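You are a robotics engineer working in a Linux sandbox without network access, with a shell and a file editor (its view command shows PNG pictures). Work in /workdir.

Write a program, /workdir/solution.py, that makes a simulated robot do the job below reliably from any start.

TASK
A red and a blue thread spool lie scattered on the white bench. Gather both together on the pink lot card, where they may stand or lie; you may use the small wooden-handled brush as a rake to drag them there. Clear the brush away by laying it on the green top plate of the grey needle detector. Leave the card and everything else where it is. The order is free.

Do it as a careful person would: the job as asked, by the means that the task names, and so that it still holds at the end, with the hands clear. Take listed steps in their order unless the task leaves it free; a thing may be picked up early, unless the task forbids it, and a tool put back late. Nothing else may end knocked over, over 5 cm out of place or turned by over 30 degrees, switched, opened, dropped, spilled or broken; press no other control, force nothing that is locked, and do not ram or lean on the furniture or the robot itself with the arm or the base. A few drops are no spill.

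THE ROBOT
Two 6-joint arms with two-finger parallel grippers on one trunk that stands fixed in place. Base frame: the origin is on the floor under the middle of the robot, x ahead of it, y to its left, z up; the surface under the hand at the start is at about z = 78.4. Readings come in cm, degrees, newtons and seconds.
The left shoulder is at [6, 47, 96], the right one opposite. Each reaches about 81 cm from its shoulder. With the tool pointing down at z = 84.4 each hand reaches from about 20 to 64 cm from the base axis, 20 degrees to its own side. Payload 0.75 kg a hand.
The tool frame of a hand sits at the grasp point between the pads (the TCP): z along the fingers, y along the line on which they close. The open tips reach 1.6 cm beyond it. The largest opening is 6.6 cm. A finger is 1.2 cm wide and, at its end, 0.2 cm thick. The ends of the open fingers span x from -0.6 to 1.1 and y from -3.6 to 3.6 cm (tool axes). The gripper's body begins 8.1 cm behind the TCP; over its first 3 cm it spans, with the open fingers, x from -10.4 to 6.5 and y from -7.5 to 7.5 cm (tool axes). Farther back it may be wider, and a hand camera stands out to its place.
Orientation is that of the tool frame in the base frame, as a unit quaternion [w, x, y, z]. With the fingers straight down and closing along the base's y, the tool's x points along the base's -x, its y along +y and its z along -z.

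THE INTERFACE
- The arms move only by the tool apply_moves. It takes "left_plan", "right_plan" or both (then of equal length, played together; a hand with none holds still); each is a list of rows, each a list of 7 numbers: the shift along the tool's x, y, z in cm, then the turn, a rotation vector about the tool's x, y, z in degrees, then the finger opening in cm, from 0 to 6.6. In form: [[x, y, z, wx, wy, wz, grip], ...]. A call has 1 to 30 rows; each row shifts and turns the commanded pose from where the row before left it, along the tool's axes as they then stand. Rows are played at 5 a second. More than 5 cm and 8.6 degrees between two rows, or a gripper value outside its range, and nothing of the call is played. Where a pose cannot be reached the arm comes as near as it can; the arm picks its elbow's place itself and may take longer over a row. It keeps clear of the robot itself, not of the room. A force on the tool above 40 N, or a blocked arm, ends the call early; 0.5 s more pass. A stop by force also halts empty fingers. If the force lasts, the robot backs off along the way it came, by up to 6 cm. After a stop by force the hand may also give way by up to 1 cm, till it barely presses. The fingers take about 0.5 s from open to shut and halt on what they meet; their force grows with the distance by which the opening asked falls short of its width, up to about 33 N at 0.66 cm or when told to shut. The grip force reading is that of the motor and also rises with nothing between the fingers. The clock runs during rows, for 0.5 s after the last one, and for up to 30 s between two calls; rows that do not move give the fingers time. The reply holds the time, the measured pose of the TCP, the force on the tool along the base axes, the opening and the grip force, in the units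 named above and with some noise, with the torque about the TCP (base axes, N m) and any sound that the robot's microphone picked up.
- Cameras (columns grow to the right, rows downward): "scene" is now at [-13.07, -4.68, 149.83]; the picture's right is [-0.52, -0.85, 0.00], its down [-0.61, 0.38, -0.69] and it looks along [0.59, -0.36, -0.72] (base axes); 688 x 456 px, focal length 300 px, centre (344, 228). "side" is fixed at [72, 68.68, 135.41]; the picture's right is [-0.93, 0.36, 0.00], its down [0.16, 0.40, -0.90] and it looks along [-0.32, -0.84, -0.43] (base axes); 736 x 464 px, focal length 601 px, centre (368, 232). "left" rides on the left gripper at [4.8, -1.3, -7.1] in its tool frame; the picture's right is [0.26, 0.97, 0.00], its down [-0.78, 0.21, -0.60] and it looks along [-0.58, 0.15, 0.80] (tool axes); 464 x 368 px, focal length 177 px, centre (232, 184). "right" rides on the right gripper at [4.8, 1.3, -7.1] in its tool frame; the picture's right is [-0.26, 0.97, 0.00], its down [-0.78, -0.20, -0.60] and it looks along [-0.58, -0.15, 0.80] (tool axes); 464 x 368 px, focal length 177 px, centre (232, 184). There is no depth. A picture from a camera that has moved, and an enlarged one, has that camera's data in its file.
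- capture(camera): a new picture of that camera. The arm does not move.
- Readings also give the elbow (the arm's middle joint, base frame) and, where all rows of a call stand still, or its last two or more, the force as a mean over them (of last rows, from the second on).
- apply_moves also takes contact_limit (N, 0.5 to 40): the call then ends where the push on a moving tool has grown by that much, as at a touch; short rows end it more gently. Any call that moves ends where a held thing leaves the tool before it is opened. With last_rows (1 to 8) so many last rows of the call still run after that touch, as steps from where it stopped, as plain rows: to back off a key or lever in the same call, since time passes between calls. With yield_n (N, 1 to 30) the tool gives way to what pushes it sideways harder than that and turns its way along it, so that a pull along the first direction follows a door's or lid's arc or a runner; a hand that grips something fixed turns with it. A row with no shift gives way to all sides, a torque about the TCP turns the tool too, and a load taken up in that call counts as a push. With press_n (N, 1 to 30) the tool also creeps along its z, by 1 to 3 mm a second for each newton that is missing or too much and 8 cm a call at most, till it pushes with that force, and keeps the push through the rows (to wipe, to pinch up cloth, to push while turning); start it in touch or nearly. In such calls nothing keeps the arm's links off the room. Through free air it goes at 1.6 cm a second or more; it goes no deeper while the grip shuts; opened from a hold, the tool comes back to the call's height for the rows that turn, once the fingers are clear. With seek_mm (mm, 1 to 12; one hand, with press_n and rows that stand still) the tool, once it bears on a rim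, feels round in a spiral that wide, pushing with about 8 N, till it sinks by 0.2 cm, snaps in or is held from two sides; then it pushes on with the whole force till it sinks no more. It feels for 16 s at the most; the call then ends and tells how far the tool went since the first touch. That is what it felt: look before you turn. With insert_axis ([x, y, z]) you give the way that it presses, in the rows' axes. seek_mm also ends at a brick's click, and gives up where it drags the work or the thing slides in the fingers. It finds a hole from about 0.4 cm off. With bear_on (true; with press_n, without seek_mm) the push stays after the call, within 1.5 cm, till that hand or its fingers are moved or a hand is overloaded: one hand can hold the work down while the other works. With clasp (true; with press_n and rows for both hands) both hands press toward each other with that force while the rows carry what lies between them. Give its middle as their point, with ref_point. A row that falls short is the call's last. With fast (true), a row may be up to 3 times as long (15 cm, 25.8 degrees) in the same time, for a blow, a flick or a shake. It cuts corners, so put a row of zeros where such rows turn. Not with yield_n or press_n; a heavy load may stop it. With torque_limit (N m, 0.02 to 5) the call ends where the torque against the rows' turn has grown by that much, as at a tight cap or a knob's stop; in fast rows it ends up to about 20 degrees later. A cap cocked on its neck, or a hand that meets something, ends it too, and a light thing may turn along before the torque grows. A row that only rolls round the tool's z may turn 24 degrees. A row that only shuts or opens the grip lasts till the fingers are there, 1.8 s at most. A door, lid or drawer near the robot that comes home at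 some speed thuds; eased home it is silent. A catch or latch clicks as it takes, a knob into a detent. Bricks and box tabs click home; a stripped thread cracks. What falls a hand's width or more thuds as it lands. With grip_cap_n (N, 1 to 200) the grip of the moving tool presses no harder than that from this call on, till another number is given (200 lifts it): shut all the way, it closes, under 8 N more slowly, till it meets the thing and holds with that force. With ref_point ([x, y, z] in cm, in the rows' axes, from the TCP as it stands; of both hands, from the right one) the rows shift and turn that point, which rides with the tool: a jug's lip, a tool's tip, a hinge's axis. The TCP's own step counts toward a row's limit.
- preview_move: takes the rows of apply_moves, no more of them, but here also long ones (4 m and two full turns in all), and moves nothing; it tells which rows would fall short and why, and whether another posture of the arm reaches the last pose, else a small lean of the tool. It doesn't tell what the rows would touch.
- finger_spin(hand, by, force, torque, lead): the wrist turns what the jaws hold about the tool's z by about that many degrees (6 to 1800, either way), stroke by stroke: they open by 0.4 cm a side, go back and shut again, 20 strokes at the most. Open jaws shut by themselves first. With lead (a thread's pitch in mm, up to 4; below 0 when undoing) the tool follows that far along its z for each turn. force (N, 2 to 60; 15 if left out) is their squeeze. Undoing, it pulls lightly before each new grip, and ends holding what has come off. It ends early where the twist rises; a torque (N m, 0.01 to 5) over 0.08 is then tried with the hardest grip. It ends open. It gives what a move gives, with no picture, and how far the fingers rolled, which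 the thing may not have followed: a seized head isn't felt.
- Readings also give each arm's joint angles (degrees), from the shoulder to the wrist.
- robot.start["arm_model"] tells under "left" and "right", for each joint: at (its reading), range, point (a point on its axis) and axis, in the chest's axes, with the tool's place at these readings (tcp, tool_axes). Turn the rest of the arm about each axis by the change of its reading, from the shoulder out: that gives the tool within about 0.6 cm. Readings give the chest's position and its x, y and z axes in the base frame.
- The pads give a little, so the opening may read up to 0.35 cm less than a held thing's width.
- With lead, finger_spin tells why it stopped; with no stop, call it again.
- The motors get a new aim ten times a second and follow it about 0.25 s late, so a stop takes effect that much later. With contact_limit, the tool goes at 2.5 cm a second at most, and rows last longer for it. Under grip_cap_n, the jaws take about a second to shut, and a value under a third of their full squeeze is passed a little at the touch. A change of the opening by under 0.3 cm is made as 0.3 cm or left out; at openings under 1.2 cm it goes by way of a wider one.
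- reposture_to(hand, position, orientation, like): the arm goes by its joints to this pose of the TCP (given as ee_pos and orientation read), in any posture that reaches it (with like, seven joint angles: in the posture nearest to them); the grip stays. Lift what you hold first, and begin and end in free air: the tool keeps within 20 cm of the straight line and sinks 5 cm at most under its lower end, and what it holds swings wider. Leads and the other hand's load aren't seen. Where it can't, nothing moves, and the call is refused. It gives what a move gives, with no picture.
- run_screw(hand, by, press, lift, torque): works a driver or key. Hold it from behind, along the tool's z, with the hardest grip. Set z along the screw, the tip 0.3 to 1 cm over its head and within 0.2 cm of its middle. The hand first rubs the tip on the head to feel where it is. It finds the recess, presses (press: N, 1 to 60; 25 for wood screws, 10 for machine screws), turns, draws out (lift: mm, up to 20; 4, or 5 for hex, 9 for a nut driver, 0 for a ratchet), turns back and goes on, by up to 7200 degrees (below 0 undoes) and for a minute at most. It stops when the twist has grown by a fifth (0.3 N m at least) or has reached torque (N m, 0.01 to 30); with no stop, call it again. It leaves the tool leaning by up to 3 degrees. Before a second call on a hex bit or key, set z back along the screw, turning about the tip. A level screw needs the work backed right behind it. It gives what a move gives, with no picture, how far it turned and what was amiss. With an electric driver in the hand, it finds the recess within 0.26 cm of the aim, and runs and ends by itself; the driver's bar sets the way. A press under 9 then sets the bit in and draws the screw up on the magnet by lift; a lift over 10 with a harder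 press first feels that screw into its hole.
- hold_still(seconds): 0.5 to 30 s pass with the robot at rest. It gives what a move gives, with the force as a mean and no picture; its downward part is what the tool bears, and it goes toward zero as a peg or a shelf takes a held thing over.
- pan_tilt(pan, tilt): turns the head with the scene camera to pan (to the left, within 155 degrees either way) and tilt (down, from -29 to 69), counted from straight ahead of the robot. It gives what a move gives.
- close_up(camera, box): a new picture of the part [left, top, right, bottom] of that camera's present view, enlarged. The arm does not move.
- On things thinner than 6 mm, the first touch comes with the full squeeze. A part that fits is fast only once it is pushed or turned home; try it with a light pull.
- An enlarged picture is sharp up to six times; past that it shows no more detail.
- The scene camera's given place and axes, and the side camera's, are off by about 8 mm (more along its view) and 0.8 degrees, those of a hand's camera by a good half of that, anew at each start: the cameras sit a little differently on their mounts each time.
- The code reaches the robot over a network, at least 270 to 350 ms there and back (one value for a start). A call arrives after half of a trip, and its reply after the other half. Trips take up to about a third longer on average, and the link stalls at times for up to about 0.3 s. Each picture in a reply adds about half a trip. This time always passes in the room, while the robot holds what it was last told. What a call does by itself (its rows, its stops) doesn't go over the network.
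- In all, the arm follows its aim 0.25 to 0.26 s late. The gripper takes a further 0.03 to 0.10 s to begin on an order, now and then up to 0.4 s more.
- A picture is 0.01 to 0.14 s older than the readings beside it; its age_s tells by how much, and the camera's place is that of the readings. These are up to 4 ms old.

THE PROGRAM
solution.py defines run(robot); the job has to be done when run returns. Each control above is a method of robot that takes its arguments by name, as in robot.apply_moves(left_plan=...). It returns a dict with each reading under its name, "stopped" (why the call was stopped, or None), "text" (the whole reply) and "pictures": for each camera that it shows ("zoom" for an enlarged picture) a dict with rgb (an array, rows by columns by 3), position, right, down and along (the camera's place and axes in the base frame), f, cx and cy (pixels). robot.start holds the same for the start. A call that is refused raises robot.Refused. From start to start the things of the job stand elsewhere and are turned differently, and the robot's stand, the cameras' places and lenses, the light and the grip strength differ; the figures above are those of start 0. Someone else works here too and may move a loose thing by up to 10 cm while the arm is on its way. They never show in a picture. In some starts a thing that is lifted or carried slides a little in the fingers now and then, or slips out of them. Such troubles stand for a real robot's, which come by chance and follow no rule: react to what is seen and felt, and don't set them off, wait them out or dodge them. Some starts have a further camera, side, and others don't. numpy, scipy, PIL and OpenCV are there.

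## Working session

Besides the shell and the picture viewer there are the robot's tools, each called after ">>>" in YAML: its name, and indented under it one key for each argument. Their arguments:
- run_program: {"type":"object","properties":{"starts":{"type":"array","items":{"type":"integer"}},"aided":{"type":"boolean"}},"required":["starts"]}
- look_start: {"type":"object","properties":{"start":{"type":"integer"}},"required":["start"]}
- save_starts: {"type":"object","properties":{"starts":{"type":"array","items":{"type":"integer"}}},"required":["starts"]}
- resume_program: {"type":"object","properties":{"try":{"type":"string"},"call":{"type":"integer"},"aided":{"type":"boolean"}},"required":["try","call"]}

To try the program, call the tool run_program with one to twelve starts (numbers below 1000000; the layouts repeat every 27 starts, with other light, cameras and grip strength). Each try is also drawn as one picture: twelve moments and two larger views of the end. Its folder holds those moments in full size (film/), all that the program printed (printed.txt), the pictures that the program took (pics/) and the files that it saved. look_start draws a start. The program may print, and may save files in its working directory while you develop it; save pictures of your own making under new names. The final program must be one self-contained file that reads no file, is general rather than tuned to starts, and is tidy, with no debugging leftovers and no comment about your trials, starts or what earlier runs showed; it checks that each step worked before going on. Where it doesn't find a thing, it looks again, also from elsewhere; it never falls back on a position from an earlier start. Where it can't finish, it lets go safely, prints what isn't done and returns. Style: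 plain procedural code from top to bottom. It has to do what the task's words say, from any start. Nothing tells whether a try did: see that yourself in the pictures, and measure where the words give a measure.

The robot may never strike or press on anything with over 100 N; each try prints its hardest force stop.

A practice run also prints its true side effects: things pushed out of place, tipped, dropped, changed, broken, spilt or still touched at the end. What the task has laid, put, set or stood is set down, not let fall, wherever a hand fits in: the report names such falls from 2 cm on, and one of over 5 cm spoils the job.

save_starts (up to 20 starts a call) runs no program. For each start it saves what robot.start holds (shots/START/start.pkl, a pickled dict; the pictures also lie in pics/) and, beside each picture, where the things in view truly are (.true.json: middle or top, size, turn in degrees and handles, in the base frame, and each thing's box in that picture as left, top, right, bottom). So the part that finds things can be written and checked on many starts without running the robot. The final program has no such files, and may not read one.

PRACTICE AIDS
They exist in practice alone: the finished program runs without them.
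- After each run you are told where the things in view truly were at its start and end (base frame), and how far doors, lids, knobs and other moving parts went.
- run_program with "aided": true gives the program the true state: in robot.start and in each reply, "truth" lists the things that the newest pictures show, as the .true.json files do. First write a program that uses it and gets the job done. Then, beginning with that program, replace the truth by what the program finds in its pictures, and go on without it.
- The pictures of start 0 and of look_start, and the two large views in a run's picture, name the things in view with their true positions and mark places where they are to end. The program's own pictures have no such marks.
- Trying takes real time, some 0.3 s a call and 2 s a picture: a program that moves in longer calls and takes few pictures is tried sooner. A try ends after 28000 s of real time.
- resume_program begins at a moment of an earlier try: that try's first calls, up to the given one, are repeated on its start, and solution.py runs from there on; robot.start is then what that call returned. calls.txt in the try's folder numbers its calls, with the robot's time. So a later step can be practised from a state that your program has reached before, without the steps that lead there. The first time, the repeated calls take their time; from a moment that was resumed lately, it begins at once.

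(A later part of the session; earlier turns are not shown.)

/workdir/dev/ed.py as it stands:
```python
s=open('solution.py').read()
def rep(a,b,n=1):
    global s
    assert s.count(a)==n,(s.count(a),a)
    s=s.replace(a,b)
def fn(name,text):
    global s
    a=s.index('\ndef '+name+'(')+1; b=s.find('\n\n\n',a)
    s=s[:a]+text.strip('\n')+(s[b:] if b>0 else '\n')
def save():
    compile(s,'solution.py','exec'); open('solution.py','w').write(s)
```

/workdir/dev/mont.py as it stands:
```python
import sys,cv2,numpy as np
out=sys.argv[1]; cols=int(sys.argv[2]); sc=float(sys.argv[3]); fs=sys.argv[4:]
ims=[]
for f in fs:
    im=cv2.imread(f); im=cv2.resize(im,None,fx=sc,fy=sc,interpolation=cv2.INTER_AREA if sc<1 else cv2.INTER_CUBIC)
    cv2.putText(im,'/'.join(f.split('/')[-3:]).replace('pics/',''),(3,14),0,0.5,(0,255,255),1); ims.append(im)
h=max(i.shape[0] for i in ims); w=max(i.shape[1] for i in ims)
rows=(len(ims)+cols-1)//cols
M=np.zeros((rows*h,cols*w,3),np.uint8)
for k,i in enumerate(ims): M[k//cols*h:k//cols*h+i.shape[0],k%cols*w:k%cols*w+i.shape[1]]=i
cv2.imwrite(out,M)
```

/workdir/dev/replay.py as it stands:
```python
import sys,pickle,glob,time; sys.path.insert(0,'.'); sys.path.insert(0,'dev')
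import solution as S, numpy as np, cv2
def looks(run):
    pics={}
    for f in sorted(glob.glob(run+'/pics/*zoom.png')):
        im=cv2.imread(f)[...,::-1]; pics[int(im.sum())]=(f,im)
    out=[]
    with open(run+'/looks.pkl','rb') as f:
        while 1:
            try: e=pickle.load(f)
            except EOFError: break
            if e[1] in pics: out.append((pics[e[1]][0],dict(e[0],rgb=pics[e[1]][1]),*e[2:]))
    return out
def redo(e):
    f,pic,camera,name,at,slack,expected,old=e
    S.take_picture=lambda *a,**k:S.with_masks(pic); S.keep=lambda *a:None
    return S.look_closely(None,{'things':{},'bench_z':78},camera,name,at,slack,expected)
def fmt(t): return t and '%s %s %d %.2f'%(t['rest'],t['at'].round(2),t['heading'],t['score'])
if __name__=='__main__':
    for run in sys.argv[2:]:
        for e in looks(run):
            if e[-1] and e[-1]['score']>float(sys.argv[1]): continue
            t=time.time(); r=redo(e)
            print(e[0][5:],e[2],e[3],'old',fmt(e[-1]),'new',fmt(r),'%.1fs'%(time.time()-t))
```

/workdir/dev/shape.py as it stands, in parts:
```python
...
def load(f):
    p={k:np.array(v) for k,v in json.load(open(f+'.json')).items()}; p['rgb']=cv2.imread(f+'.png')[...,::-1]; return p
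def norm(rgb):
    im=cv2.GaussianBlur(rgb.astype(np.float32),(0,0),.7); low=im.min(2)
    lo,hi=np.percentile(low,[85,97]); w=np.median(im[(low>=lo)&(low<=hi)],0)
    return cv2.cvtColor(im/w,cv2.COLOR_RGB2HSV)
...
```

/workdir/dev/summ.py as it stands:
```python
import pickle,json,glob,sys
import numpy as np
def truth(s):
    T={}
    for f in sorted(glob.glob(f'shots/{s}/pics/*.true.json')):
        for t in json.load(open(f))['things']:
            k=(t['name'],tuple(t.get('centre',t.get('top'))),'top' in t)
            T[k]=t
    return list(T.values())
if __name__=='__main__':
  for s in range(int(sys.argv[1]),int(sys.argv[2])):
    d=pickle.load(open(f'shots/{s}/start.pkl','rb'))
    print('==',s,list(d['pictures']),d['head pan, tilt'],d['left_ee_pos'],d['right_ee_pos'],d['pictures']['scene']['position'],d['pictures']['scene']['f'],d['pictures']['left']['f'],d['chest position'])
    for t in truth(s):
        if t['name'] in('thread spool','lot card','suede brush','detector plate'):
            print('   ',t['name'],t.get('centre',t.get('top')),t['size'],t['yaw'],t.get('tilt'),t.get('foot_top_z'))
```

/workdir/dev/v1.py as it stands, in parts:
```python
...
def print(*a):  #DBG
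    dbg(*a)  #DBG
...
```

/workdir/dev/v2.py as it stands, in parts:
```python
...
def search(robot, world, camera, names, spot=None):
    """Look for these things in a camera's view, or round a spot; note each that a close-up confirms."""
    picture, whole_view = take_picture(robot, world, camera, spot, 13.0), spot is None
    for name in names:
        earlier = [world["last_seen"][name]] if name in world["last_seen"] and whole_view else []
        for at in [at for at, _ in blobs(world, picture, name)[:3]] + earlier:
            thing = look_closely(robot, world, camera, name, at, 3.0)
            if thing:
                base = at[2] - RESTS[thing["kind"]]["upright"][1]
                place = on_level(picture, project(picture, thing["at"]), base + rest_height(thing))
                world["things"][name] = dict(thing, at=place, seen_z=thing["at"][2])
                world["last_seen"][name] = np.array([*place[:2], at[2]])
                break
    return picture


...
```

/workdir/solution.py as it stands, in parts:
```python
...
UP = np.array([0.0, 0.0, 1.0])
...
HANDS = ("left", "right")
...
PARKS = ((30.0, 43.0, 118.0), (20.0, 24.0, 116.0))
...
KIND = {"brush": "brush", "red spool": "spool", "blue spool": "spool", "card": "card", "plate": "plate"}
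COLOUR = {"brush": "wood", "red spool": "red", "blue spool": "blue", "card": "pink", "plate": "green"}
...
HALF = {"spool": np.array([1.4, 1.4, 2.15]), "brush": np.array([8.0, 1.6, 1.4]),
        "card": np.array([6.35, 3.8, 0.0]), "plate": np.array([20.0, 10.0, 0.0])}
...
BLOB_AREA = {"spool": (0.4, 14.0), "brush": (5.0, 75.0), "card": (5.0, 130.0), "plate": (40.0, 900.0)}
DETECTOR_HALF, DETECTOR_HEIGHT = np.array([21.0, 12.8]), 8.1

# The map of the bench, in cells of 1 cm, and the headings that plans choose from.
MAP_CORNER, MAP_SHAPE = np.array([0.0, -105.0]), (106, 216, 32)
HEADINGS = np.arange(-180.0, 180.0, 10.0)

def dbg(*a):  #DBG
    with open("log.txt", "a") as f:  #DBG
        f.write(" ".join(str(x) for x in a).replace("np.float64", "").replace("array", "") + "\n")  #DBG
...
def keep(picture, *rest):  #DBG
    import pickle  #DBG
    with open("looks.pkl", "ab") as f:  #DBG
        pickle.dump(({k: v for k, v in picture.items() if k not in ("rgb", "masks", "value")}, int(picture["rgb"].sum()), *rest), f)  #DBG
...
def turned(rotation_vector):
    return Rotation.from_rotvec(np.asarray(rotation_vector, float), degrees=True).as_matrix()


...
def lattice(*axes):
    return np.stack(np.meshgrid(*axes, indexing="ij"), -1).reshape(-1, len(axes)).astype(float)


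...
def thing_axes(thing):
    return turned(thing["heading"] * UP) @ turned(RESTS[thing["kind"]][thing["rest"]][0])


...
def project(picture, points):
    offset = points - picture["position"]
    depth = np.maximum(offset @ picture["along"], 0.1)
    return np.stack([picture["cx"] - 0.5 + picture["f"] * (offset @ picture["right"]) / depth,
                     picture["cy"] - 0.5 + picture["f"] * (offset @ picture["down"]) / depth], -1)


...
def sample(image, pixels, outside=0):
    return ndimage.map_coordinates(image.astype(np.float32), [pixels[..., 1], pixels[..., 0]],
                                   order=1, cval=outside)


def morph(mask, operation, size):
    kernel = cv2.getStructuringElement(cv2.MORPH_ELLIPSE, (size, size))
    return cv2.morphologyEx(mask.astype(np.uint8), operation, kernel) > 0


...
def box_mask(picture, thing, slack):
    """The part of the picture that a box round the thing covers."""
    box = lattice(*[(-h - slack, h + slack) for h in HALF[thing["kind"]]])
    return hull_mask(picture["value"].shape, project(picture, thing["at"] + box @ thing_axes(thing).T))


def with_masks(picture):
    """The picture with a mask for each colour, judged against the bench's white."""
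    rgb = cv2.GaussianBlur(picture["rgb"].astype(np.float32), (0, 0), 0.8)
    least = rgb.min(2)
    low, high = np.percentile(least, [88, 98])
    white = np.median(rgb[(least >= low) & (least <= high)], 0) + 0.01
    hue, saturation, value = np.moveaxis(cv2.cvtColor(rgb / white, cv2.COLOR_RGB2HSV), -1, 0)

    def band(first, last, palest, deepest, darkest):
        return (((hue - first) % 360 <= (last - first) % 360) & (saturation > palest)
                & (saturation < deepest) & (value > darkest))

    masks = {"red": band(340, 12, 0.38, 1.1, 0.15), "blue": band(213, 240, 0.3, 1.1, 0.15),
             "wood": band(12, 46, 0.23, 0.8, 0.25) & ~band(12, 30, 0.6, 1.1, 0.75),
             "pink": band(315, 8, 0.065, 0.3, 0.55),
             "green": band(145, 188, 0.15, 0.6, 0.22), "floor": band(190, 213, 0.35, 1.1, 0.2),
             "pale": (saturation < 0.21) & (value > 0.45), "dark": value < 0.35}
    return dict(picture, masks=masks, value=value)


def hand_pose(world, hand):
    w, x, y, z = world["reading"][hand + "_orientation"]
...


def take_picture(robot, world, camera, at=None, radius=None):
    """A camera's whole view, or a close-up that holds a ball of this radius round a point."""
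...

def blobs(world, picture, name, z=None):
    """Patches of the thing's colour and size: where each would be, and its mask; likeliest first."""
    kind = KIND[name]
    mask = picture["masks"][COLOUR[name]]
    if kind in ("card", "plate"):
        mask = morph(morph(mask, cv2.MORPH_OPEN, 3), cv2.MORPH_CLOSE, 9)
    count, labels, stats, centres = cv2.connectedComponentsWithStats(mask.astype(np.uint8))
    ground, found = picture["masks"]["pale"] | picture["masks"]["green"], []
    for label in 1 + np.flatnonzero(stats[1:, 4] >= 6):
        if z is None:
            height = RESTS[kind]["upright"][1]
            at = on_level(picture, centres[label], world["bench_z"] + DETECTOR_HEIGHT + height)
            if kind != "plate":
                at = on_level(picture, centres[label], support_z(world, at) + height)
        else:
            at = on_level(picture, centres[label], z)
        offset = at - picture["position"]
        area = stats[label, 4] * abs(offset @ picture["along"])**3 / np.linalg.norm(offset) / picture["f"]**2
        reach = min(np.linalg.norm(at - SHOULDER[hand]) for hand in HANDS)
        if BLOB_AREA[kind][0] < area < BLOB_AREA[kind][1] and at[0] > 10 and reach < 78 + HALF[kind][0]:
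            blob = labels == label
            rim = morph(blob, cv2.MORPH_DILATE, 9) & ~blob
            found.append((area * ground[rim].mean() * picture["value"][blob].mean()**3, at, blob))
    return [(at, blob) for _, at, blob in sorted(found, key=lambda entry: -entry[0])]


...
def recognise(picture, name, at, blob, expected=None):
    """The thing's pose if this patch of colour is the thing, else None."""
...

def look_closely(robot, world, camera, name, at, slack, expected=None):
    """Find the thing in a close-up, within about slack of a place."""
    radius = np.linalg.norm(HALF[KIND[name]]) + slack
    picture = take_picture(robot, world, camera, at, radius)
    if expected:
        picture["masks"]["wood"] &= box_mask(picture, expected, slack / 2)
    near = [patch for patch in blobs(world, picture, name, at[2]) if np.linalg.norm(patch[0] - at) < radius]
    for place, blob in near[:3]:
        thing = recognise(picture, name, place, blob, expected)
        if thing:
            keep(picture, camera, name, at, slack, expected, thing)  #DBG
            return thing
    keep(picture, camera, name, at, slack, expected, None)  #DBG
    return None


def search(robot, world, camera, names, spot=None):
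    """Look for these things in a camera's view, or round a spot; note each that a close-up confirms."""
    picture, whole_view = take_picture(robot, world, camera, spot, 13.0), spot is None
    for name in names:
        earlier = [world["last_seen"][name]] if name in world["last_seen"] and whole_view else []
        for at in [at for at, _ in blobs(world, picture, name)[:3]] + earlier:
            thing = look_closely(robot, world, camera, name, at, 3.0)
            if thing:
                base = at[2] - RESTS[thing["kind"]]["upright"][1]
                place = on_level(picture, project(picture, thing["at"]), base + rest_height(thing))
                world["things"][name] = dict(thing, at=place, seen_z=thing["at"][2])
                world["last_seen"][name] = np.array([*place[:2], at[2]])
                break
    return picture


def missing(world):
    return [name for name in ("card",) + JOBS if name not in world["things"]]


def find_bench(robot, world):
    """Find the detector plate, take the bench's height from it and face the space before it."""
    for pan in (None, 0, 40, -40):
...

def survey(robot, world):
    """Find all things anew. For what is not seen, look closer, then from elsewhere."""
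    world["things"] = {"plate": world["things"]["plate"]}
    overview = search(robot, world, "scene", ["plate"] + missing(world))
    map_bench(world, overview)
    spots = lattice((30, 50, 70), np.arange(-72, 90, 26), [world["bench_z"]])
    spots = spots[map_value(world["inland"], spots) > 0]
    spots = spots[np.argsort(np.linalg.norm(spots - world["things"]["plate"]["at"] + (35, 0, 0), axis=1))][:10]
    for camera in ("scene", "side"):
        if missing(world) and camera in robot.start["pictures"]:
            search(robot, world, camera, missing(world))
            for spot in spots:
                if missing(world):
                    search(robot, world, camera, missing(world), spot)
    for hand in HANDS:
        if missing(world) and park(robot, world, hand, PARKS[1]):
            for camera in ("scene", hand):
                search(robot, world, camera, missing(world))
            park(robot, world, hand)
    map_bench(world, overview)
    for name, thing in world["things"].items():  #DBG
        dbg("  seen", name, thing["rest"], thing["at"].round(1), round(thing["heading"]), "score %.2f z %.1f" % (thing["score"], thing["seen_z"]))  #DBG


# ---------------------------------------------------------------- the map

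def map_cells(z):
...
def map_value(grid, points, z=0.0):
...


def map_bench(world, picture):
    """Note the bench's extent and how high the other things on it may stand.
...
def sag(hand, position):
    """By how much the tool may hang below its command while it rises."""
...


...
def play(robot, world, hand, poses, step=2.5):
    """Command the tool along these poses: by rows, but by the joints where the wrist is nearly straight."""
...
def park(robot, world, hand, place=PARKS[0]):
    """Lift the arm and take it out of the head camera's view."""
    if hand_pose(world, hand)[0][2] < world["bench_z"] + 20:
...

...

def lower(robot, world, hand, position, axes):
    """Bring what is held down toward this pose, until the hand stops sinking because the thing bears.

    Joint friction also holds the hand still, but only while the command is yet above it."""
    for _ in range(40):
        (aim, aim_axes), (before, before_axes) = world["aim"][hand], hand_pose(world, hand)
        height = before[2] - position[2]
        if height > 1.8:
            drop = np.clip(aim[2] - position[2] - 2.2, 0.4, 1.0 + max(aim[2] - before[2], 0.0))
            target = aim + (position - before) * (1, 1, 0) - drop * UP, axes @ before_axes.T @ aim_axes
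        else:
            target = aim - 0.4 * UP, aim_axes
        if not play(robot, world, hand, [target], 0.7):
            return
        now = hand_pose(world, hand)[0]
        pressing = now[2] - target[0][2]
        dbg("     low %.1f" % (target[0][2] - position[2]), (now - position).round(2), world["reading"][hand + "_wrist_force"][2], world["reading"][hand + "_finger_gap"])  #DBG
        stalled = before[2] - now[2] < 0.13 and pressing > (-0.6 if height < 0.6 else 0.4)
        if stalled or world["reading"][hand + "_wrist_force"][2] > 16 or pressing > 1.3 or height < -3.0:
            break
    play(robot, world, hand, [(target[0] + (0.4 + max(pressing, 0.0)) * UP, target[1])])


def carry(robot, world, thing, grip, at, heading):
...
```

View /tmp/m.png

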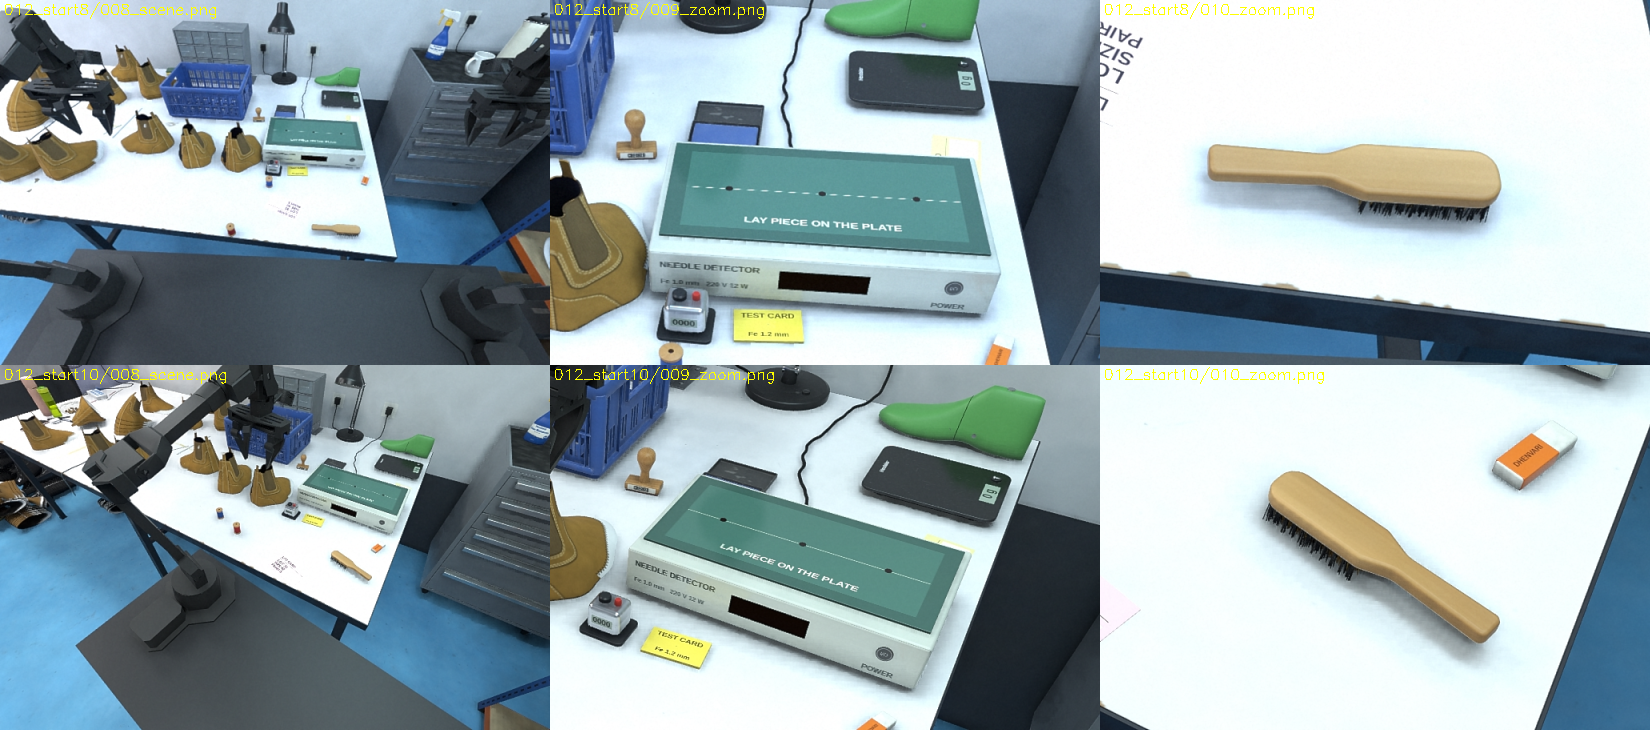

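```bash
cd /workdir && python3 dev/mont.py /tmp/m.png 3 0.8 runs/012_start8/pics/{087,163}_*.png runs/012_start10/pics/041_*.png; python3 - <<'E'
import cv2,numpy as np
for f in ('012_start8/pics/087','012_start10/pics/041','007_start3/pics/008'):
    im=cv2.GaussianBlur(cv2.imread('runs/'+f+'_zoom.png')[...,::-1].astype(float),(0,0),2)
    print(f,im[228,150:550:25].round().astype(int).tolist())
E
```

```text
012_start8/pics/087 [[254, 255, 255], [254, 254, 254], [254, 255, 255], [243, 241, 245], [255, 255, 255], [254, 254, 254], [255, 254, 254], [254, 254, 254], [254, 254, 254], [240, 240, 242], [167, 168, 178], [235, 234, 238], [254, 255, 255], [254, 254, 254], [254, 254, 254], [254, 254, 254]]
012_start10/pics/041 [[253, 238, 251], [188, 184, 191], [243, 234, 243], [216, 210, 217], [189, 186, 192], [123, 123, 129], [239, 234, 238], [182, 182, 186], [255, 246, 254], [250, 255, 255], [250, 255, 255], [249, 255, 255], [251, 255, 255], [250, 254, 254], [251, 254, 254], [251, 255, 255]]
007_start3/pics/008 [[252, 254, 251], [255, 233, 238], [255, 234, 239], [244, 223, 228], [253, 237, 240], [254, 254, 255], [255, 236, 239], [207, 193, 197], [254, 235, 240], [125, 116, 119], [205, 188, 193], [228, 211, 216], [251, 254, 252], [254, 254, 254], [253, 254, 254], [254, 255, 254]]
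```

View /tmp/m.png

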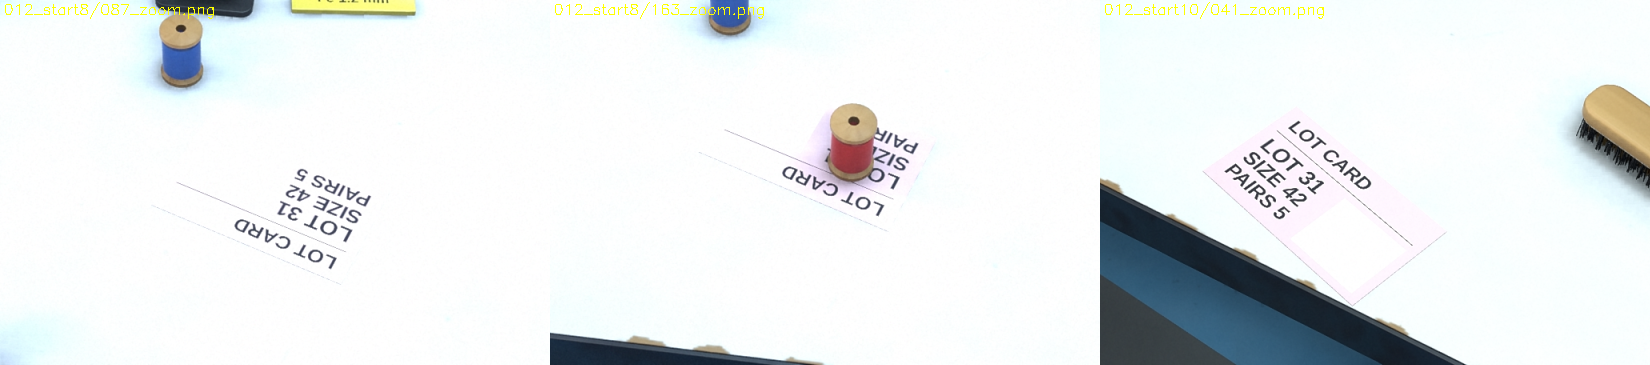

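```bash
cd /workdir && cat > /tmp/c.py <<'E'
import sys,pickle; sys.path.insert(0,'.'); sys.path.insert(0,'dev')
from solution import *
from summ import truth
R={}
for s in range(40):
    d=pickle.load(open(f'shots/{s}/start.pkl','rb'))
    t=[t for t in truth(s) if t['name']=='lot card' and 'top' in t][0]
    for cam,p in d['pictures'].items():
        g=np.array(t['top'])+lattice(np.arange(-6,6,.3),np.arange(-3.5,3.5,.3),[0])@turned(t['yaw']*UP).T
        px=project(p,g).round().astype(int); h,w=p['rgb'].shape[:2]
        ok=(px[:,0]>0)&(px[:,0]<w)&(px[:,1]>0)&(px[:,1]<h)
        im=cv2.GaussianBlur(p['rgb'].astype(np.float32),(0,0),.8); least=im.min(2); lo,hi=np.percentile(least,[88,98]); wh=np.median(im[(least>=lo)&(least<=hi)],0)
        c=im[px[ok,1],px[ok,0]]/wh; c=c[c[:,0]>.8]
        R.setdefault(cam,[]).append((int(wh.mean()),int(100*np.percentile(1-c[:,1]/c[:,0],70)) if len(c)>400 else None,s))
for k,v in R.items(): print(k,sorted(v,key=lambda x:-x[0])[:16])
E
python3 /tmp/c.py
```

```text
scene [(254, 3, 3), (254, 0, 8), (250, 4, 10), (244, 6, 13), (244, 8, 26), (241, 10, 38), (239, 7, 30), (239, 6, 33), (238, 9, 16), (237, 5, 39), (236, 9, 35), (235, 9, 4), (235, 11, 9), (234, 10, 31), (233, 10, 23), (232, 10, 29)]
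right [(254, None, 29), (251, None, 17), (250, None, 30), (243, 15, 7), (241, 15, 6), (236, 14, 22), (235, 12, 37), (234, None, 9), (234, 11, 10), (231, None, 3), (229, None, 4), (228, None, 2), (227, 12, 8), (225, 9, 18), (223, None, 23), (222, None, 16)]
left [(250, None, 20), (246, None, 23), (246, 11, 29), (241, 10, 3), (238, 11, 0), (235, 14, 17), (233, 11, 8), (231, 11, 18), (229, 11, 16), (229, 12, 31), (228, None, 33), (227, 13, 38), (225, None, 2), (225, 15, 26), (223, 14, 7), (223, None, 14)]
side [(250, 4, 29), (249, 5, 16), (248, 11, 35), (248, 11, 38), (247, 5, 8), (247, 9, 12), (243, 10, 31), (240, 11, 1), (238, 14, 23), (236, 12, 36), (234, 11, 39), (233, 10, 19), (233, 10, 30), (230, 12, 2), (230, 12, 9), (228, 10, 0)]
```

```bash
cd /workdir && cat > /tmp/c.py <<'E'
import sys; sys.path.insert(0,'dev')
from replay import *
from solution import *
ims=[]
for r in ('012_start1','012_start9','012_start11','012_start12','012_start14','009_start2','009_start5','009_start6'):
    e=[e for e in looks('runs/'+r) if e[3]=='card' and e[-1]][0]; p=with_masks(e[1]); t=e[-1]
    g=lattice(np.arange(-7,7,.025),np.arange(-4.5,4.5,.025),[0]).reshape(560,360,3)
    v=sample(p['value'],project(p,t['at']+g@thing_axes(t).T))
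    if v[:280].mean()>v[280:].mean(): v=v[::-1,::-1]
    ims.append(v)
m=np.median(ims,0); cv2.imwrite('/tmp/m.png',(m.T[::-1]*240).clip(0,255))
ink=m<0.8
k=cv2.morphologyEx(ink.astype(np.uint8),cv2.MORPH_CLOSE,np.ones((25,1),np.uint8))
n,l,st,c=cv2.connectedComponentsWithStats(k)
for i,s in enumerate(st[1:]):
    if s[4]>200: print([round(x,2) for x in (s[1]/40-7,(s[1]+s[3])/40-7,s[0]/40-4.5,(s[0]+s[2])/40-4.5)],1-m[s[1]:s[1]+s[3],s[0]:s[0]+s[2]].mean())
print((1-m[320:480].mean(0))[225:260].round(2))
E
python3 /tmp/c.py
```

```text
[np.float64(-5.48), np.float64(-0.6), np.float64(-2.88), np.float64(-1.92)] 0.23953688
[np.float64(-5.5), np.float64(-0.65), np.float64(-1.48), np.float64(-0.47)] 0.2367217
[np.float64(-5.45), np.float64(-0.62), np.float64(-0.08), np.float64(0.97)] 0.19112676
[np.float64(-5.42), np.float64(1.1), np.float64(2.2), np.float64(3.12)] 0.21626025
[-0.04 -0.04 -0.05 -0.05 -0.05 -0.05 -0.05 -0.05 -0.05 -0.05 -0.05 -0.05 -0.06 -0.06 -0.04 -0.01  0.05  0.12  0.14  0.1   0.04 -0.01 -0.05 -0.06 -0.06 -0.05 -0.05 -0.05 -0.05 -0.05 -0.05 -0.05 -0.05
 -0.05 -0.05][ WARN:0@3.010] global loadsave.cpp:1063 imwrite_ Unsupported depth image for selected encoder is fallbacked to CV_8U.
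```

View /tmp/m.png

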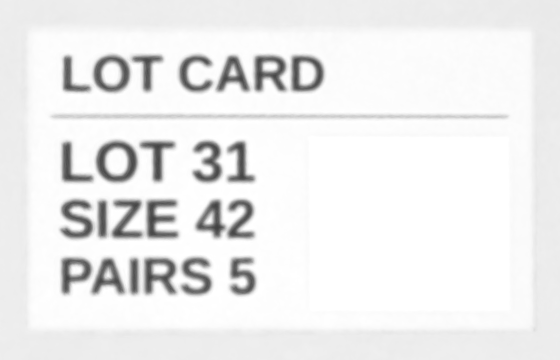

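```bash
cd /workdir && python3 - <<'E'
import sys; sys.path.insert(0,'dev')
from ed import *
rep('''DETECTOR_HALF, DETECTOR_HEIGHT = np.array([21.0, 12.8]), 8.1
''','''DETECTOR_HALF, DETECTOR_HEIGHT = np.array([21.0, 12.8]), 8.1
# The card's lines of print, each as left, right, bottom and top from the card's middle.
CARD_PRINT = ((-5.45, 1.1, 2.2, 3.1), (-5.7, 5.7, 1.5, 1.65), (-5.45, -0.6, -0.05, 0.95),
              (-5.45, -0.6, -1.45, -0.5), (-5.45, -0.6, -2.85, -1.95))
''')
rep('''def search(robot''','''def match_print(picture, at, reach, cell):
    """The card's likeliest pose within reach of a place, from its print alone."""
    masks, ticks, own = picture["masks"], np.arange(-reach - 8, reach + 8, cell), np.arange(-8, 8.01, cell)
    plane = (at + lattice(ticks, ticks, [0])).reshape(len(ticks), -1, 3)
    pixels = project(picture, plane)
    covered = sample(masks["wood"] | masks["red"] | masks["blue"], pixels) > 0.5
    shown = 1 - morph(morph(covered, cv2.MORPH_CLOSE, 7), cv2.MORPH_DILATE, 3).astype(np.float32)
    ink = cv2.GaussianBlur((0.95 - sample(picture["value"], pixels)).clip(0) * shown, (0, 0), 0.3 / cell)
    best = {"score": -1.0}
    for heading in np.arange(-180.0, 180.0, 24 * cell):
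        x, y, _ = (lattice(own, own, [0]) @ turned(heading * UP)).T.reshape(3, len(own), -1)
        lines = sum((x > left) & (x < right) & (y > bottom) & (y < top) for left, right, bottom, top in CARD_PRINT)
        model = cv2.GaussianBlur(0.22 * lines, (0, 0), 0.3 / cell)
        face = 1.0 * ((np.abs(x) < HALF["card"][0]) & (np.abs(y) < HALF["card"][1]))
        wanted = np.maximum(cv2.filter2D(shown, -1, model**2), 0.4 * np.sum(model**2))
        score = 2 * cv2.filter2D(ink, -1, model) / (cv2.filter2D(ink**2, -1, face) + wanted)
        if score.max() > best["score"]:
            best = {"kind": "card", "rest": "upright", "at": plane.reshape(-1, 3)[score.argmax()],
                    "heading": heading, "score": score.max()}
    return best


def search_by_print(robot, world, overview):
    """Look for the card where glare hides its pink."""
    middle = np.array([45.0, world["things"]["plate"]["at"][1] + 15.0, world["bench_z"]])
    rough = match_print(overview, middle, 45.0, 1 / 3)["at"]
    for at in (rough, world["last_seen"].get("card", rough)):
        card = match_print(take_picture(robot, world, "scene", at, 11.0), at, 4.0, 0.1)
        if card["score"] > 0.75:
            world["things"]["card"], world["last_seen"]["card"] = dict(card, seen_z=at[2]), card["at"]
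            return


def search(robot''')
fn('missing','''
def missing(world):
    """What is still to be found. The card and the spools are looked for together, as their places are compared."""
    groups = (["brush"], ["card", "red spool", "blue spool"])
    return [name for group in groups if not all(name in world["things"] for name in group) for name in group]
''')
fn('survey','''
def survey(robot, world):
    """Find all things anew. For what is not seen, look closer, then from elsewhere."""
    world["things"] = {"plate": world["things"]["plate"]}
    overview = search(robot, world, "scene", ["plate"] + missing(world))
    if "card" not in world["things"] or world["things"]["card"]["score"] < 0.9:
        search_by_print(robot, world, overview)
    map_bench(world, overview)
    spots = lattice((30, 50, 70), np.arange(-72, 90, 26), [world["bench_z"]])
    spots = spots[map_value(world["inland"], spots) > 0]
    spots = spots[np.argsort(np.linalg.norm(spots - world["things"]["plate"]["at"] + (35, 0, 0), axis=1))][:10]
    for spot in spots:
        if missing(world):
            search(robot, world, "scene", [name for name in missing(world) if name not in world["things"]], spot)
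    if missing(world) and "side" in robot.start["pictures"]:
        search(robot, world, "side", missing(world))
    for hand in HANDS:
        if missing(world) and park(robot, world, hand, PARKS[1]):
            for camera in ("scene", hand):
                search(robot, world, camera, missing(world))
            park(robot, world, hand)
            search(robot, world, hand, missing(world))
    map_bench(world, overview)
    for name, thing in world["things"].items():  #DBG
        dbg("  seen", name, thing["rest"], thing["at"].round(1), round(thing["heading"]), "score %.2f z %.1f" % (thing["score"], thing["seen_z"]))  #DBG
''')
fn('lower','''
def lower(robot, world, hand, position, axes):
    """Bring what is held down toward this pose, until the hand stops sinking because the thing bears.

    Joint friction also holds the hand still, but only while the command is yet above it."""
    for _ in range(50):
        (aim, aim_axes), (before, before_axes) = world["aim"][hand], hand_pose(world, hand)
        height, step = before[2] - position[2], np.clip(sag(hand, position)[2] / 8, 0.25, 0.4)
        if height > 1.8:
            drop = np.clip(aim[2] - position[2] - 2.0, 0.4, 1.0 + max(aim[2] - before[2], 0.0))
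            target = aim + (position - before) * (1, 1, 0) - drop * UP, axes @ before_axes.T @ aim_axes
        else:
            target = aim - step * UP, aim_axes
        if not play(robot, world, hand, [target], 0.7):
            return
        now = hand_pose(world, hand)[0]
        pressing = now[2] - target[0][2]
        dbg("     low %.1f" % (target[0][2] - position[2]), (now - position).round(2), world["reading"][hand + "_wrist_force"][2], world["reading"][hand + "_finger_gap"])  #DBG
        resisted = before[2] - now[2] < step / 3 or world["reading"][hand + "_wrist_force"][2] > 12
        if resisted and pressing > (-0.6 if height < 0.6 else 0.4) or pressing > 1.3 or height < -3.0:
            break
    play(robot, world, hand, [(target[0] + (step + max(pressing, 0.0)) * UP, target[1])])
''')
save()
E
cat > /tmp/c.py <<'E'
import sys,pickle; sys.path.insert(0,'dev')
from replay import *
from solution import *
from summ import truth
for s in (3,8,10,13,26,39,33,30,0,1):
    d=pickle.load(open(f'shots/{s}/start.pkl','rb'))
    t=[t for t in truth(s) if t['name']=='lot card' and 'top' in t][0]; t0=time.time()
    print(s,t['top'],t['yaw'],fmt(match_print(with_masks(d['pictures']['scene']),np.array([45,t['top'][1]+5,78.]),45,1/3)),round(time.time()-t0,1))
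for r in ('012_start8','012_start10','012_start13','009_start4'):
    L=[e for e in looks('runs/'+r) if e[3]=='card' and e[2]=='scene']
    for e in L[::max(1,len(L)//5)]+L[-1:]:
        t0=time.time(); print(r,e[0][-12:-9],fmt(e[-1]),'|',fmt(match_print(with_masks(e[1]),e[4],4,.1)),round(time.time()-t0,1))
E
python3 /tmp/c.py
```

```text
3 [46.2, 35.3, 78.3] 99.0 upright [57.67 92.3  78.  ] -28 0.96 0.7
8 [40.1, -0.7, 77.6] 63.0 upright [68.   54.97 78.  ] -148 0.85 0.7
10 [32.4, 33.7, 77.4] -104.0 upright [59.   63.37 78.  ] 20 0.91 0.7
13 [42.3, 43.7, 78.1] -16.0 upright [ 58.67 100.37  78.  ] -44 0.93 0.7
26 [28.5, -4.6, 77.4] 93.0 upright [30.   -4.93 78.  ] 100 0.89 0.7
39 [31.5, -8.2, 77.6] 161.0 upright [ 41.  -28.2  78. ] -100 0.86 0.7
33 [35.3, -34.2, 78.8] -118.0 upright [63.67 -5.87 78.  ] 36 0.91 0.7
30 [46.2, 35.3, 77.9] 99.0 upright [58.33 58.97 78.  ] 28 0.92 0.8
0 [40.5, -7.4, 78.4] -76.0 upright [61.   46.93 78.  ] 20 0.93 0.8
1 [42.9, 4.3, 77.1] -55.0 upright [57.33 38.63 78.  ] 12 0.90 0.7
012_start8 087 None | upright [40.11  0.27 78.2 ] 67 0.94 1.5
012_start8 119 None | upright [40.11  0.27 78.2 ] 67 0.94 1.5
012_start8 168 None | upright [40.15  0.34 78.2 ] 67 1.01 1.5
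012_start8 213 None | upright [40.15  0.29 78.2 ] 67 1.01 1.5
012_start8 244 None | upright [40.15  0.29 78.2 ] 67 1.01 1.5
012_start8 290 None | upright [40.19  0.41 78.2 ] 67 0.99 1.5
012_start8 316 None | upright [40.19  0.41 78.2 ] 67 0.99 1.5
012_start10 015 None | upright [32.11 33.94 78.17] -100 0.96 1.5
012_start10 054 None | upright [32.11 33.97 78.17] -100 0.96 1.5
012_start10 161 None | upright [32.18 33.97 78.17] -100 0.95 1.5
012_start10 171 None | upright [32.15 33.99 78.17] -100 0.95 1.5
012_start10 226 None | upright [32.1  33.92 78.17] -100 0.93 1.5
012_start10 241 None | upright [32.12 33.91 78.17] -100 0.94 1.5
012_start10 327 upright [32.13 33.92 78.09] 78 1.00 | upright [32.1  33.82 78.17] -100 0.92 1.5
012_start13 011 upright [42.54 43.48 78.73] 167 1.00 | upright [42.9  43.85 78.14] -11 0.96 1.5
012_start13 042 upright [42.55 43.5  78.7 ] 167 1.00 | upright [42.89 43.88 78.14] -11 0.96 1.5
012_start13 088 upright [42.54 43.49 78.71] 167 1.00 | upright [42.95 43.83 78.14] -11 0.96 1.4
012_start13 135 upright [42.52 43.48 78.74] 167 1.00 | upright [43.03 43.83 78.14] -11 0.93 1.5
012_start13 179 upright [42.56 43.51 78.69] 167 1.00 | upright [42.31 46.7  78.14] 88 0.91 1.5
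012_start13 179 upright [42.56 43.51 78.69] 167 1.00 | upright [42.31 46.7  78.14] 88 0.91 1.5
009_start4 010 upright [33.47 51.13 78.95] 44 1.00 | upright [46.85 59.   78.29] 98 0.95 1.5
009_start4 029 upright [33.48 51.14 78.94] 44 1.00 | upright [46.84 59.   78.29] 98 0.95 1.5
009_start4 074 upright [33.47 51.13 78.95] 44 1.00 | upright [46.87 58.92 78.29] 98 0.95 1.5
009_start4 090 upright [33.47 51.13 78.95] 44 1.00 | upright [46.84 58.94 78.29] 98 0.95 1.5
009_start4 132 upright [33.47 51.13 78.94] 44 1.00 | upright [33.8  51.29 78.29] -131 0.98 1.5
009_start4 175 upright [33.46 51.13 78.96] 44 1.00 | upright [31.99 55.62 78.29] 134 0.88 1.5
009_start4 175 upright [33.46 51.13 78.96] 44 1.00 | upright [31.99 55.62 78.29] 134 0.88 1.5
```

```bash
cd /workdir && python3 - <<'E'
import sys; sys.path.insert(0,'dev')
import ed
from ed import *
a=ed.s.index('def match_print('); b=ed.s.index('def search(robot')
ed.s=ed.s[:a]+ed.s[b:]
rep('''    if "card" not in world["things"] or world["things"]["card"]["score"] < 0.9:
        search_by_print(robot, world, overview)
''','')
rep('''def look_closely(''','''def match_print(picture, at):
    """The card's pose near a place from its lines of print alone, as glare can hide its pink; else None."""
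    masks, ticks = picture["masks"], np.arange(-13, 13.01, 0.125)
    plane = lattice(ticks, ticks, [0]).reshape(len(ticks), -1, 3)
    pixels = project(picture, at + plane)
    covered = morph(sample(masks["wood"] | masks["red"] | masks["blue"], pixels, 1) > 0.5, cv2.MORPH_CLOSE, 9)
    shown = 1.0 - morph(covered, cv2.MORPH_DILATE, 3)

    def stripes(image):
        return cv2.GaussianBlur(image, (0, 0), 2.2) - cv2.GaussianBlur(image, (0, 0), 7)

    ink = shown * stripes(shown * (0.9 - sample(picture["value"], pixels)).clip(0))
    best = {"score": 0.0}
    for heading in np.arange(-180.0, 180.0, 3.0):
        x, y, _ = np.moveaxis(plane[40:-40, 40:-40] @ turned(heading * UP), -1, 0)
        face = 1.0 * ((np.abs(x) < HALF["card"][0]) & (np.abs(y) < HALF["card"][1]))
        model = face * stripes(sum(1.0 * ((x > left) & (x < right) & (y > bottom) & (y < top))
                                   for left, right, bottom, top in CARD_PRINT))
        wanted = np.maximum(cv2.filter2D(shown, -1, model**2), 0.5 * np.sum(model**2))
        score = cv2.filter2D(ink, -1, model) / np.sqrt(wanted * (cv2.filter2D(ink**2, -1, face) + 1))
        score *= np.abs(plane).max(-1) < 5
        if score.max() > best["score"]:
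            best = {"kind": "card", "rest": "upright", "at": at + plane.reshape(-1, 3)[score.argmax()],
                    "heading": heading, "score": score.max()}
    return best if best["score"] > 0.0 else None


def look_closely(''')
fn('look_closely','''
def look_closely(robot, world, camera, name, at, slack, expected=None):
    """Find the thing in a close-up, within about slack of a place."""
    radius = np.linalg.norm(HALF[KIND[name]]) + slack
    picture = take_picture(robot, world, camera, at, radius)
    if expected:
        picture["masks"]["wood"] &= box_mask(picture, expected, slack / 2)
    near = [patch for patch in blobs(world, picture, name, COLOUR[name], at[2])
            if np.linalg.norm(patch[0] - at) < radius]
    thing = next(filter(None, (recognise(picture, name, *patch, expected) for patch in near[:3])), None)
    if name == "card" and not expected and not (thing and thing["score"] > 0.9):
        thing = match_print(picture, at) or thing
    keep(picture, camera, name, at, slack, expected, thing)  #DBG
    return thing
''')
rep('def blobs(world, picture, name, z=None):\n    """Patches of the thing\'s colour and size:','def blobs(world, picture, name, colour, z=None):\n    """Patches of this colour and the thing\'s size:')
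rep('''    mask = picture["masks"][COLOUR[name]]
    if kind in''','''    mask = picture["masks"][colour]
    if kind in''')
rep('''        for at in [at for at, _ in blobs(world, picture, name)[:3]] + earlier:
''','''        colours = [COLOUR[name]] + ["print"] * (name == "card" and whole_view)
        for at in [at for colour in colours for at, _ in blobs(world, picture, name, colour)[:3]] + earlier:
''')
rep('''    return dict(picture, masks=masks, value=value)''','''    strokes = cv2.morphologyEx(value, cv2.MORPH_BLACKHAT, np.ones((9, 9))) > 0.08
    masks["print"] = morph(strokes & morph(masks["pale"], cv2.MORPH_ERODE, 7), cv2.MORPH_CLOSE, 5)
    return dict(picture, masks=masks, value=value)''')
save()
E
cat > /tmp/c.py <<'E'
import sys,pickle; sys.path.insert(0,'dev')
from replay import *
from solution import *
from summ import truth
o=[]
for s in range(40):
    d=pickle.load(open(f'shots/{s}/start.pkl','rb'))
    t=[t for t in truth(s) if t['name']=='lot card' and 'top' in t][0]; t0=time.time()
    B=blobs({'bench_z':78,'things':{}},with_masks(d['pictures']['scene']),'card','print')
    o.append((s,[i for i,b in enumerate(B) if np.linalg.norm(b[0]-t['top'])<5.5],len(B)))
print(o)
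for r in ('012_start8','012_start10','012_start13','009_start4'):
    A=looks('runs/'+r); L=[e for e in A if e[3]=='card' and e[2]=='scene']
    for e in L[::max(1,len(L)//2)]+L[-1:]+[e for e in A if e[3]!='card' and e[2]=='scene'][:3]:
        t0=time.time(); print(r,e[3],e[0][-12:-9],fmt(e[-1]),'|',fmt(match_print(with_masks(e[1]),e[4])),round(time.time()-t0,1))
E
python3 /tmp/c.py
```

```text
[(0, [1], 3), (1, [0], 3), (2, [0], 3), (3, [0], 3), (4, [0], 4), (5, [0], 4), (6, [0], 3), (7, [1], 2), (8, [], 1), (9, [0], 3), (10, [0], 3), (11, [0], 2), (12, [0], 3), (13, [1], 2), (14, [0], 2), (15, [0], 3), (16, [0], 3), (17, [1], 2), (18, [0], 3), (19, [0], 4), (20, [0], 4), (21, [0], 3), (22, [0], 3), (23, [0], 3), (24, [0], 2), (25, [0], 1), (26, [0], 3), (27, [0], 2), (28, [0], 3), (29, [0], 2), (30, [1], 2), (31, [1], 2), (32, [0], 2), (33, [0], 1), (34, [0], 3), (35, [0], 2), (36, [1], 2), (37, [1], 2), (38, [0], 2), (39, [1], 2)]
012_start8 card 087 None | upright [40.18  0.37 78.2 ] 66 0.78 1.3
012_start8 card 213 None | upright [40.2   0.34 78.2 ] 66 0.74 1.3
012_start8 card 316 None | upright [40.12  0.23 78.2 ] 66 0.72 1.3
012_start8 plate 006 upright [ 74.96 -10.98  86.6 ] 87 1.00 | upright [ 75.67 -13.71  86.1 ] 3 0.32 1.3
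012_start8 plate 009 upright [ 75.04 -11.09  86.33] 87 1.00 | upright [ 75.21 -13.8   86.3 ] -3 0.31 1.2
012_start8 brush 010 upright [ 30.97 -17.31  78.91] -90 0.98 | upright [ 31.27 -18.69  79.6 ] 90 0.66 1.2
012_start10 card 015 None | upright [32.28 33.96 78.17] -99 0.78 1.2
012_start10 card 170 None | upright [32.22 33.92 78.17] -99 0.75 1.2
012_start10 card 327 upright [32.13 33.92 78.09] 78 1.00 | upright [32.05 33.97 78.17] -102 0.65 1.2
012_start10 plate 006 upright [80.41 32.98 86.53] 95 1.00 | upright [81.56 30.63 86.1 ] 6 0.32 1.2
012_start10 plate 009 upright [80.17 32.73 86.55] 95 1.00 | upright [81.14 30.24 86.27] 9 0.32 1.2
012_start10 brush 010 upright [45.61 16.69 79.34] 79 1.00 | upright [47.21 22.22 79.57] 78 0.65 1.2
012_start13 card 011 upright [42.54 43.48 78.73] 167 1.00 | upright [42.95 43.8  78.14] -12 0.80 1.2
012_start13 card 088 upright [42.54 43.49 78.71] 167 1.00 | upright [42.92 43.88 78.14] -12 0.81 1.2
012_start13 card 179 upright [42.56 43.51 78.69] 167 1.00 | upright [42.96 43.87 78.14] -12 0.68 1.2
012_start13 card 179 upright [42.56 43.51 78.69] 167 1.00 | upright [42.96 43.87 78.14] -12 0.68 1.2
012_start13 plate 007 upright [77.39 35.42 86.45] 96 1.00 | upright [78.39 32.97 86.1 ] 9 0.32 1.2
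012_start13 plate 010 upright [77.26 35.33 86.53] 96 1.00 | upright [78.12 33.   86.24] 3 0.32 1.3
012_start13 brush 012 upright [31.65 21.68 79.37] 156 1.00 | upright [34.05 22.42 79.54] 150 0.44 1.2
009_start4 card 010 upright [33.47 51.13 78.95] 44 1.00 | upright [34.05 51.65 78.29] -135 0.82 1.3
009_start4 card 090 upright [33.47 51.13 78.95] 44 1.00 | upright [34.04 51.56 78.29] -135 0.82 1.2
009_start4 card 175 upright [33.46 51.13 78.96] 44 1.00 | upright [33.89 51.57 78.29] -135 0.76 1.2
009_start4 plate 006 upright [79.97 32.94 86.81] 95 1.00 | upright [81.34 30.66 86.1 ] 6 0.31 1.2
009_start4 plate 009 upright [79.6  32.91 86.7 ] 95 1.00 | upright [80.49 30.43 86.39] 6 0.32 1.2
009_start4 brush 011 upright [52.89 23.2  79.66] 51 1.00 | upright [56.87 26.94 79.69] 51 0.65 1.2
```

```bash
cd /workdir && python3 - <<'E'
import sys; sys.path.insert(0,'dev')
from ed import *
rep('sum(1.0 * ((x > left)','sum(0.17 * ((x > left)')
rep('''        score = cv2.filter2D(ink, -1, model) / np.sqrt(wanted * (cv2.filter2D(ink**2, -1, face) + 1))
''','''        score = 2 * cv2.filter2D(ink, -1, model) / (wanted + cv2.filter2D(ink**2, -1, face))
''')
save()
E
cat > /tmp/c.py <<'E'
import sys,pickle; sys.path.insert(0,'dev')
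from replay import *
from solution import *
from shape import load
for r in ('012_start8','012_start10','012_start13','009_start4'):
    for f in sorted(glob.glob(f'runs/{r}/pics/*_scene.png'))[2::3]:
        print(f[-13:-10],[b[0][:2].round() for b in blobs({'bench_z':78,'things':{}},with_masks(load(f[:-4])),'card','print')],end='; ')
    A=looks('runs/'+r); L=[e for e in A if e[3]=='card' and e[2]=='scene']
    print()
    for e in L[::max(1,len(L)//2)]+L[-1:]+[e for e in A if e[3]!='card' and e[2]=='scene'][1:5]:
        print('   ',e[3],fmt(match_print(with_masks(e[1]),e[4]))[8:],end='')
    print()
E
python3 /tmp/c.py
```

```text
[-1.39  0.64  0.85  0.69  1.48  1.5   1.22  1.21  0.49 -0.38] [[-0.71 -0.16 -0.78 -0.14  0.23 -0.32]
 [-0.44  1.26 -0.01  0.19 -0.47  0.26]] 0.00952412217957932
[ 1.23  1.93  0.01 -0.04] [[ 2.27  0.44 -0.02 -0.01 -0.   -0.  ]
 [-0.09 -0.03  0.08  0.34 -0.63  0.  ]
 [ 0.03  0.02  0.16 -0.04  0.25  0.  ]] 0.00598951975448947
008 [array([39., -2.]), array([65.,  0.]), array([ 63., -13.])]; 044 [array([39., -2.])]; 118 [array([39., -2.]), array([ 63., -28.]), array([64., -0.]), array([ 63., -13.])]; 195 [array([ 63., -25.]), array([65.,  0.]), array([ 63., -13.])]; 243 [array([ 63., -26.]), array([65.,  0.]), array([ 63., -13.])]; 315 [array([ 63., -25.]), array([37., -0.]), array([64., -0.]), array([ 63., -13.])]; 
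    card [40.18  0.37 78.2 ] 66 0.87    card [40.2   0.34 78.2 ] 66 0.83    card [40.12  0.23 78.2 ] 66 0.79    plate [ 75.21 -13.8   86.3 ] -6 0.34    brush [ 31.27 -18.69  79.6 ] 90 0.39    red spool [27.   20.33 80.35] 90 0.26    blue spool [53.92 10.73 80.35] -174 0.34
008 [array([70., 41.]), array([33., 37.]), array([71., 15.])]; 045 [array([70., 35.]), array([33., 37.])]; 159 [array([70., 35.]), array([33., 37.])]; 230 [array([70., 35.]), array([33., 37.])]; 
    card [32.28 33.96 78.17] -99 0.78    card [32.22 33.92 78.17] -99 0.77    card [32.3  33.97 78.17] -99 0.60    plate [81.14 30.24 86.27] 9 0.36    brush [46.71 13.59 79.57] 72 0.40    red spool [37.57 59.95 80.32] -3 0.34    blue spool [35.92 67.77 80.32] -117 0.35
009 [array([67., 38.]), array([40., 45.])]; 133 [array([67., 37.]), array([40., 45.])]; 
    card [42.95 43.8  78.14] -12 0.84    card [42.92 43.88 78.14] -12 0.84    card [42.83 43.87 78.14] -12 0.66    card [42.83 43.87 78.14] -12 0.66    plate [78.12 33.   86.24] 3 0.35    brush [33.92 22.55 79.54] 150 0.47    red spool [21.88 61.76 80.29] 90 0.32    blue spool [50.21 64.42 80.29] 144 0.60
008 [array([36., 53.]), array([70., 15.]), array([68., 51.]), array([72., 44.])]; 088 [array([36., 53.]), array([70., 15.]), array([69., 51.]), array([72., 44.])]; 
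    card [34.05 51.65 78.29] -135 0.80    card [34.04 51.56 78.29] -135 0.79    card [33.89 51.57 78.29] -135 0.68    plate [80.49 30.43 86.39] 6 0.35    brush [57.   27.07 79.69] 51 0.38    red spool [40.29 50.41 80.44] 45 0.39    blue spool [41.81 72.52 80.44] 27 0.36
```

```bash
cd /workdir && python3 - <<'E'
import sys; sys.path.insert(0,'dev')
from ed import *
rep('return best if best["score"] > 0.0 else None','return best if best["score"] > (0.5 if np.linalg.norm(best["at"] - at) < 1 else 0.68) else None')
rep('''        earlier = [world["last_seen"][name]] if name in world["last_seen"] and whole_view else []
        colours = [COLOUR[name]] + ["print"] * (name == "card" and whole_view)
        for at in [at for colour in colours for at, _ in blobs(world, picture, name, colour)[:3]] + earlier:
''','''        places = [at for at, _ in blobs(world, picture, name, COLOUR[name])[:3]]
        if whole_view and name in world["last_seen"]:
            places.append(world["last_seen"][name])
        if whole_view and name == "card":
            places += [at for at, _ in blobs(world, picture, name, "print")[:4]]
        for at in places:
''')
save()
E
sed -i 's/^from shape import load//' /tmp/c.py; cat >> dev/replay.py <<'E'
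def load(p):
    import json
    j=json.load(open(p+'.json')); return j
E
cat runs/012_start8/pics/008_scene.json; grep -n "def load" -A4 dev/shape.py
```

```text
{"position": [-12.14, 0.51, 149.69], "right": [0.0597, -0.9982, 0.0], "down": [-0.7429, -0.0444, -0.668], "along": [0.6668, 0.0399, -0.7442], "f": 298.3, "cx": 344.0, "cy": 228.0, "age_s": 0.027}5:def load(f):
6-    p={k:np.array(v) for k,v in json.load(open(f+'.json')).items()}; p['rgb']=cv2.imread(f+'.png')[...,::-1]; return p
7-def norm(rgb):
8-    im=cv2.GaussianBlur(rgb.astype(np.float32),(0,0),.7); low=im.min(2)
9-    lo,hi=np.percentile(low,[85,97]); w=np.median(im[(low>=lo)&(low<=hi)],0)
```

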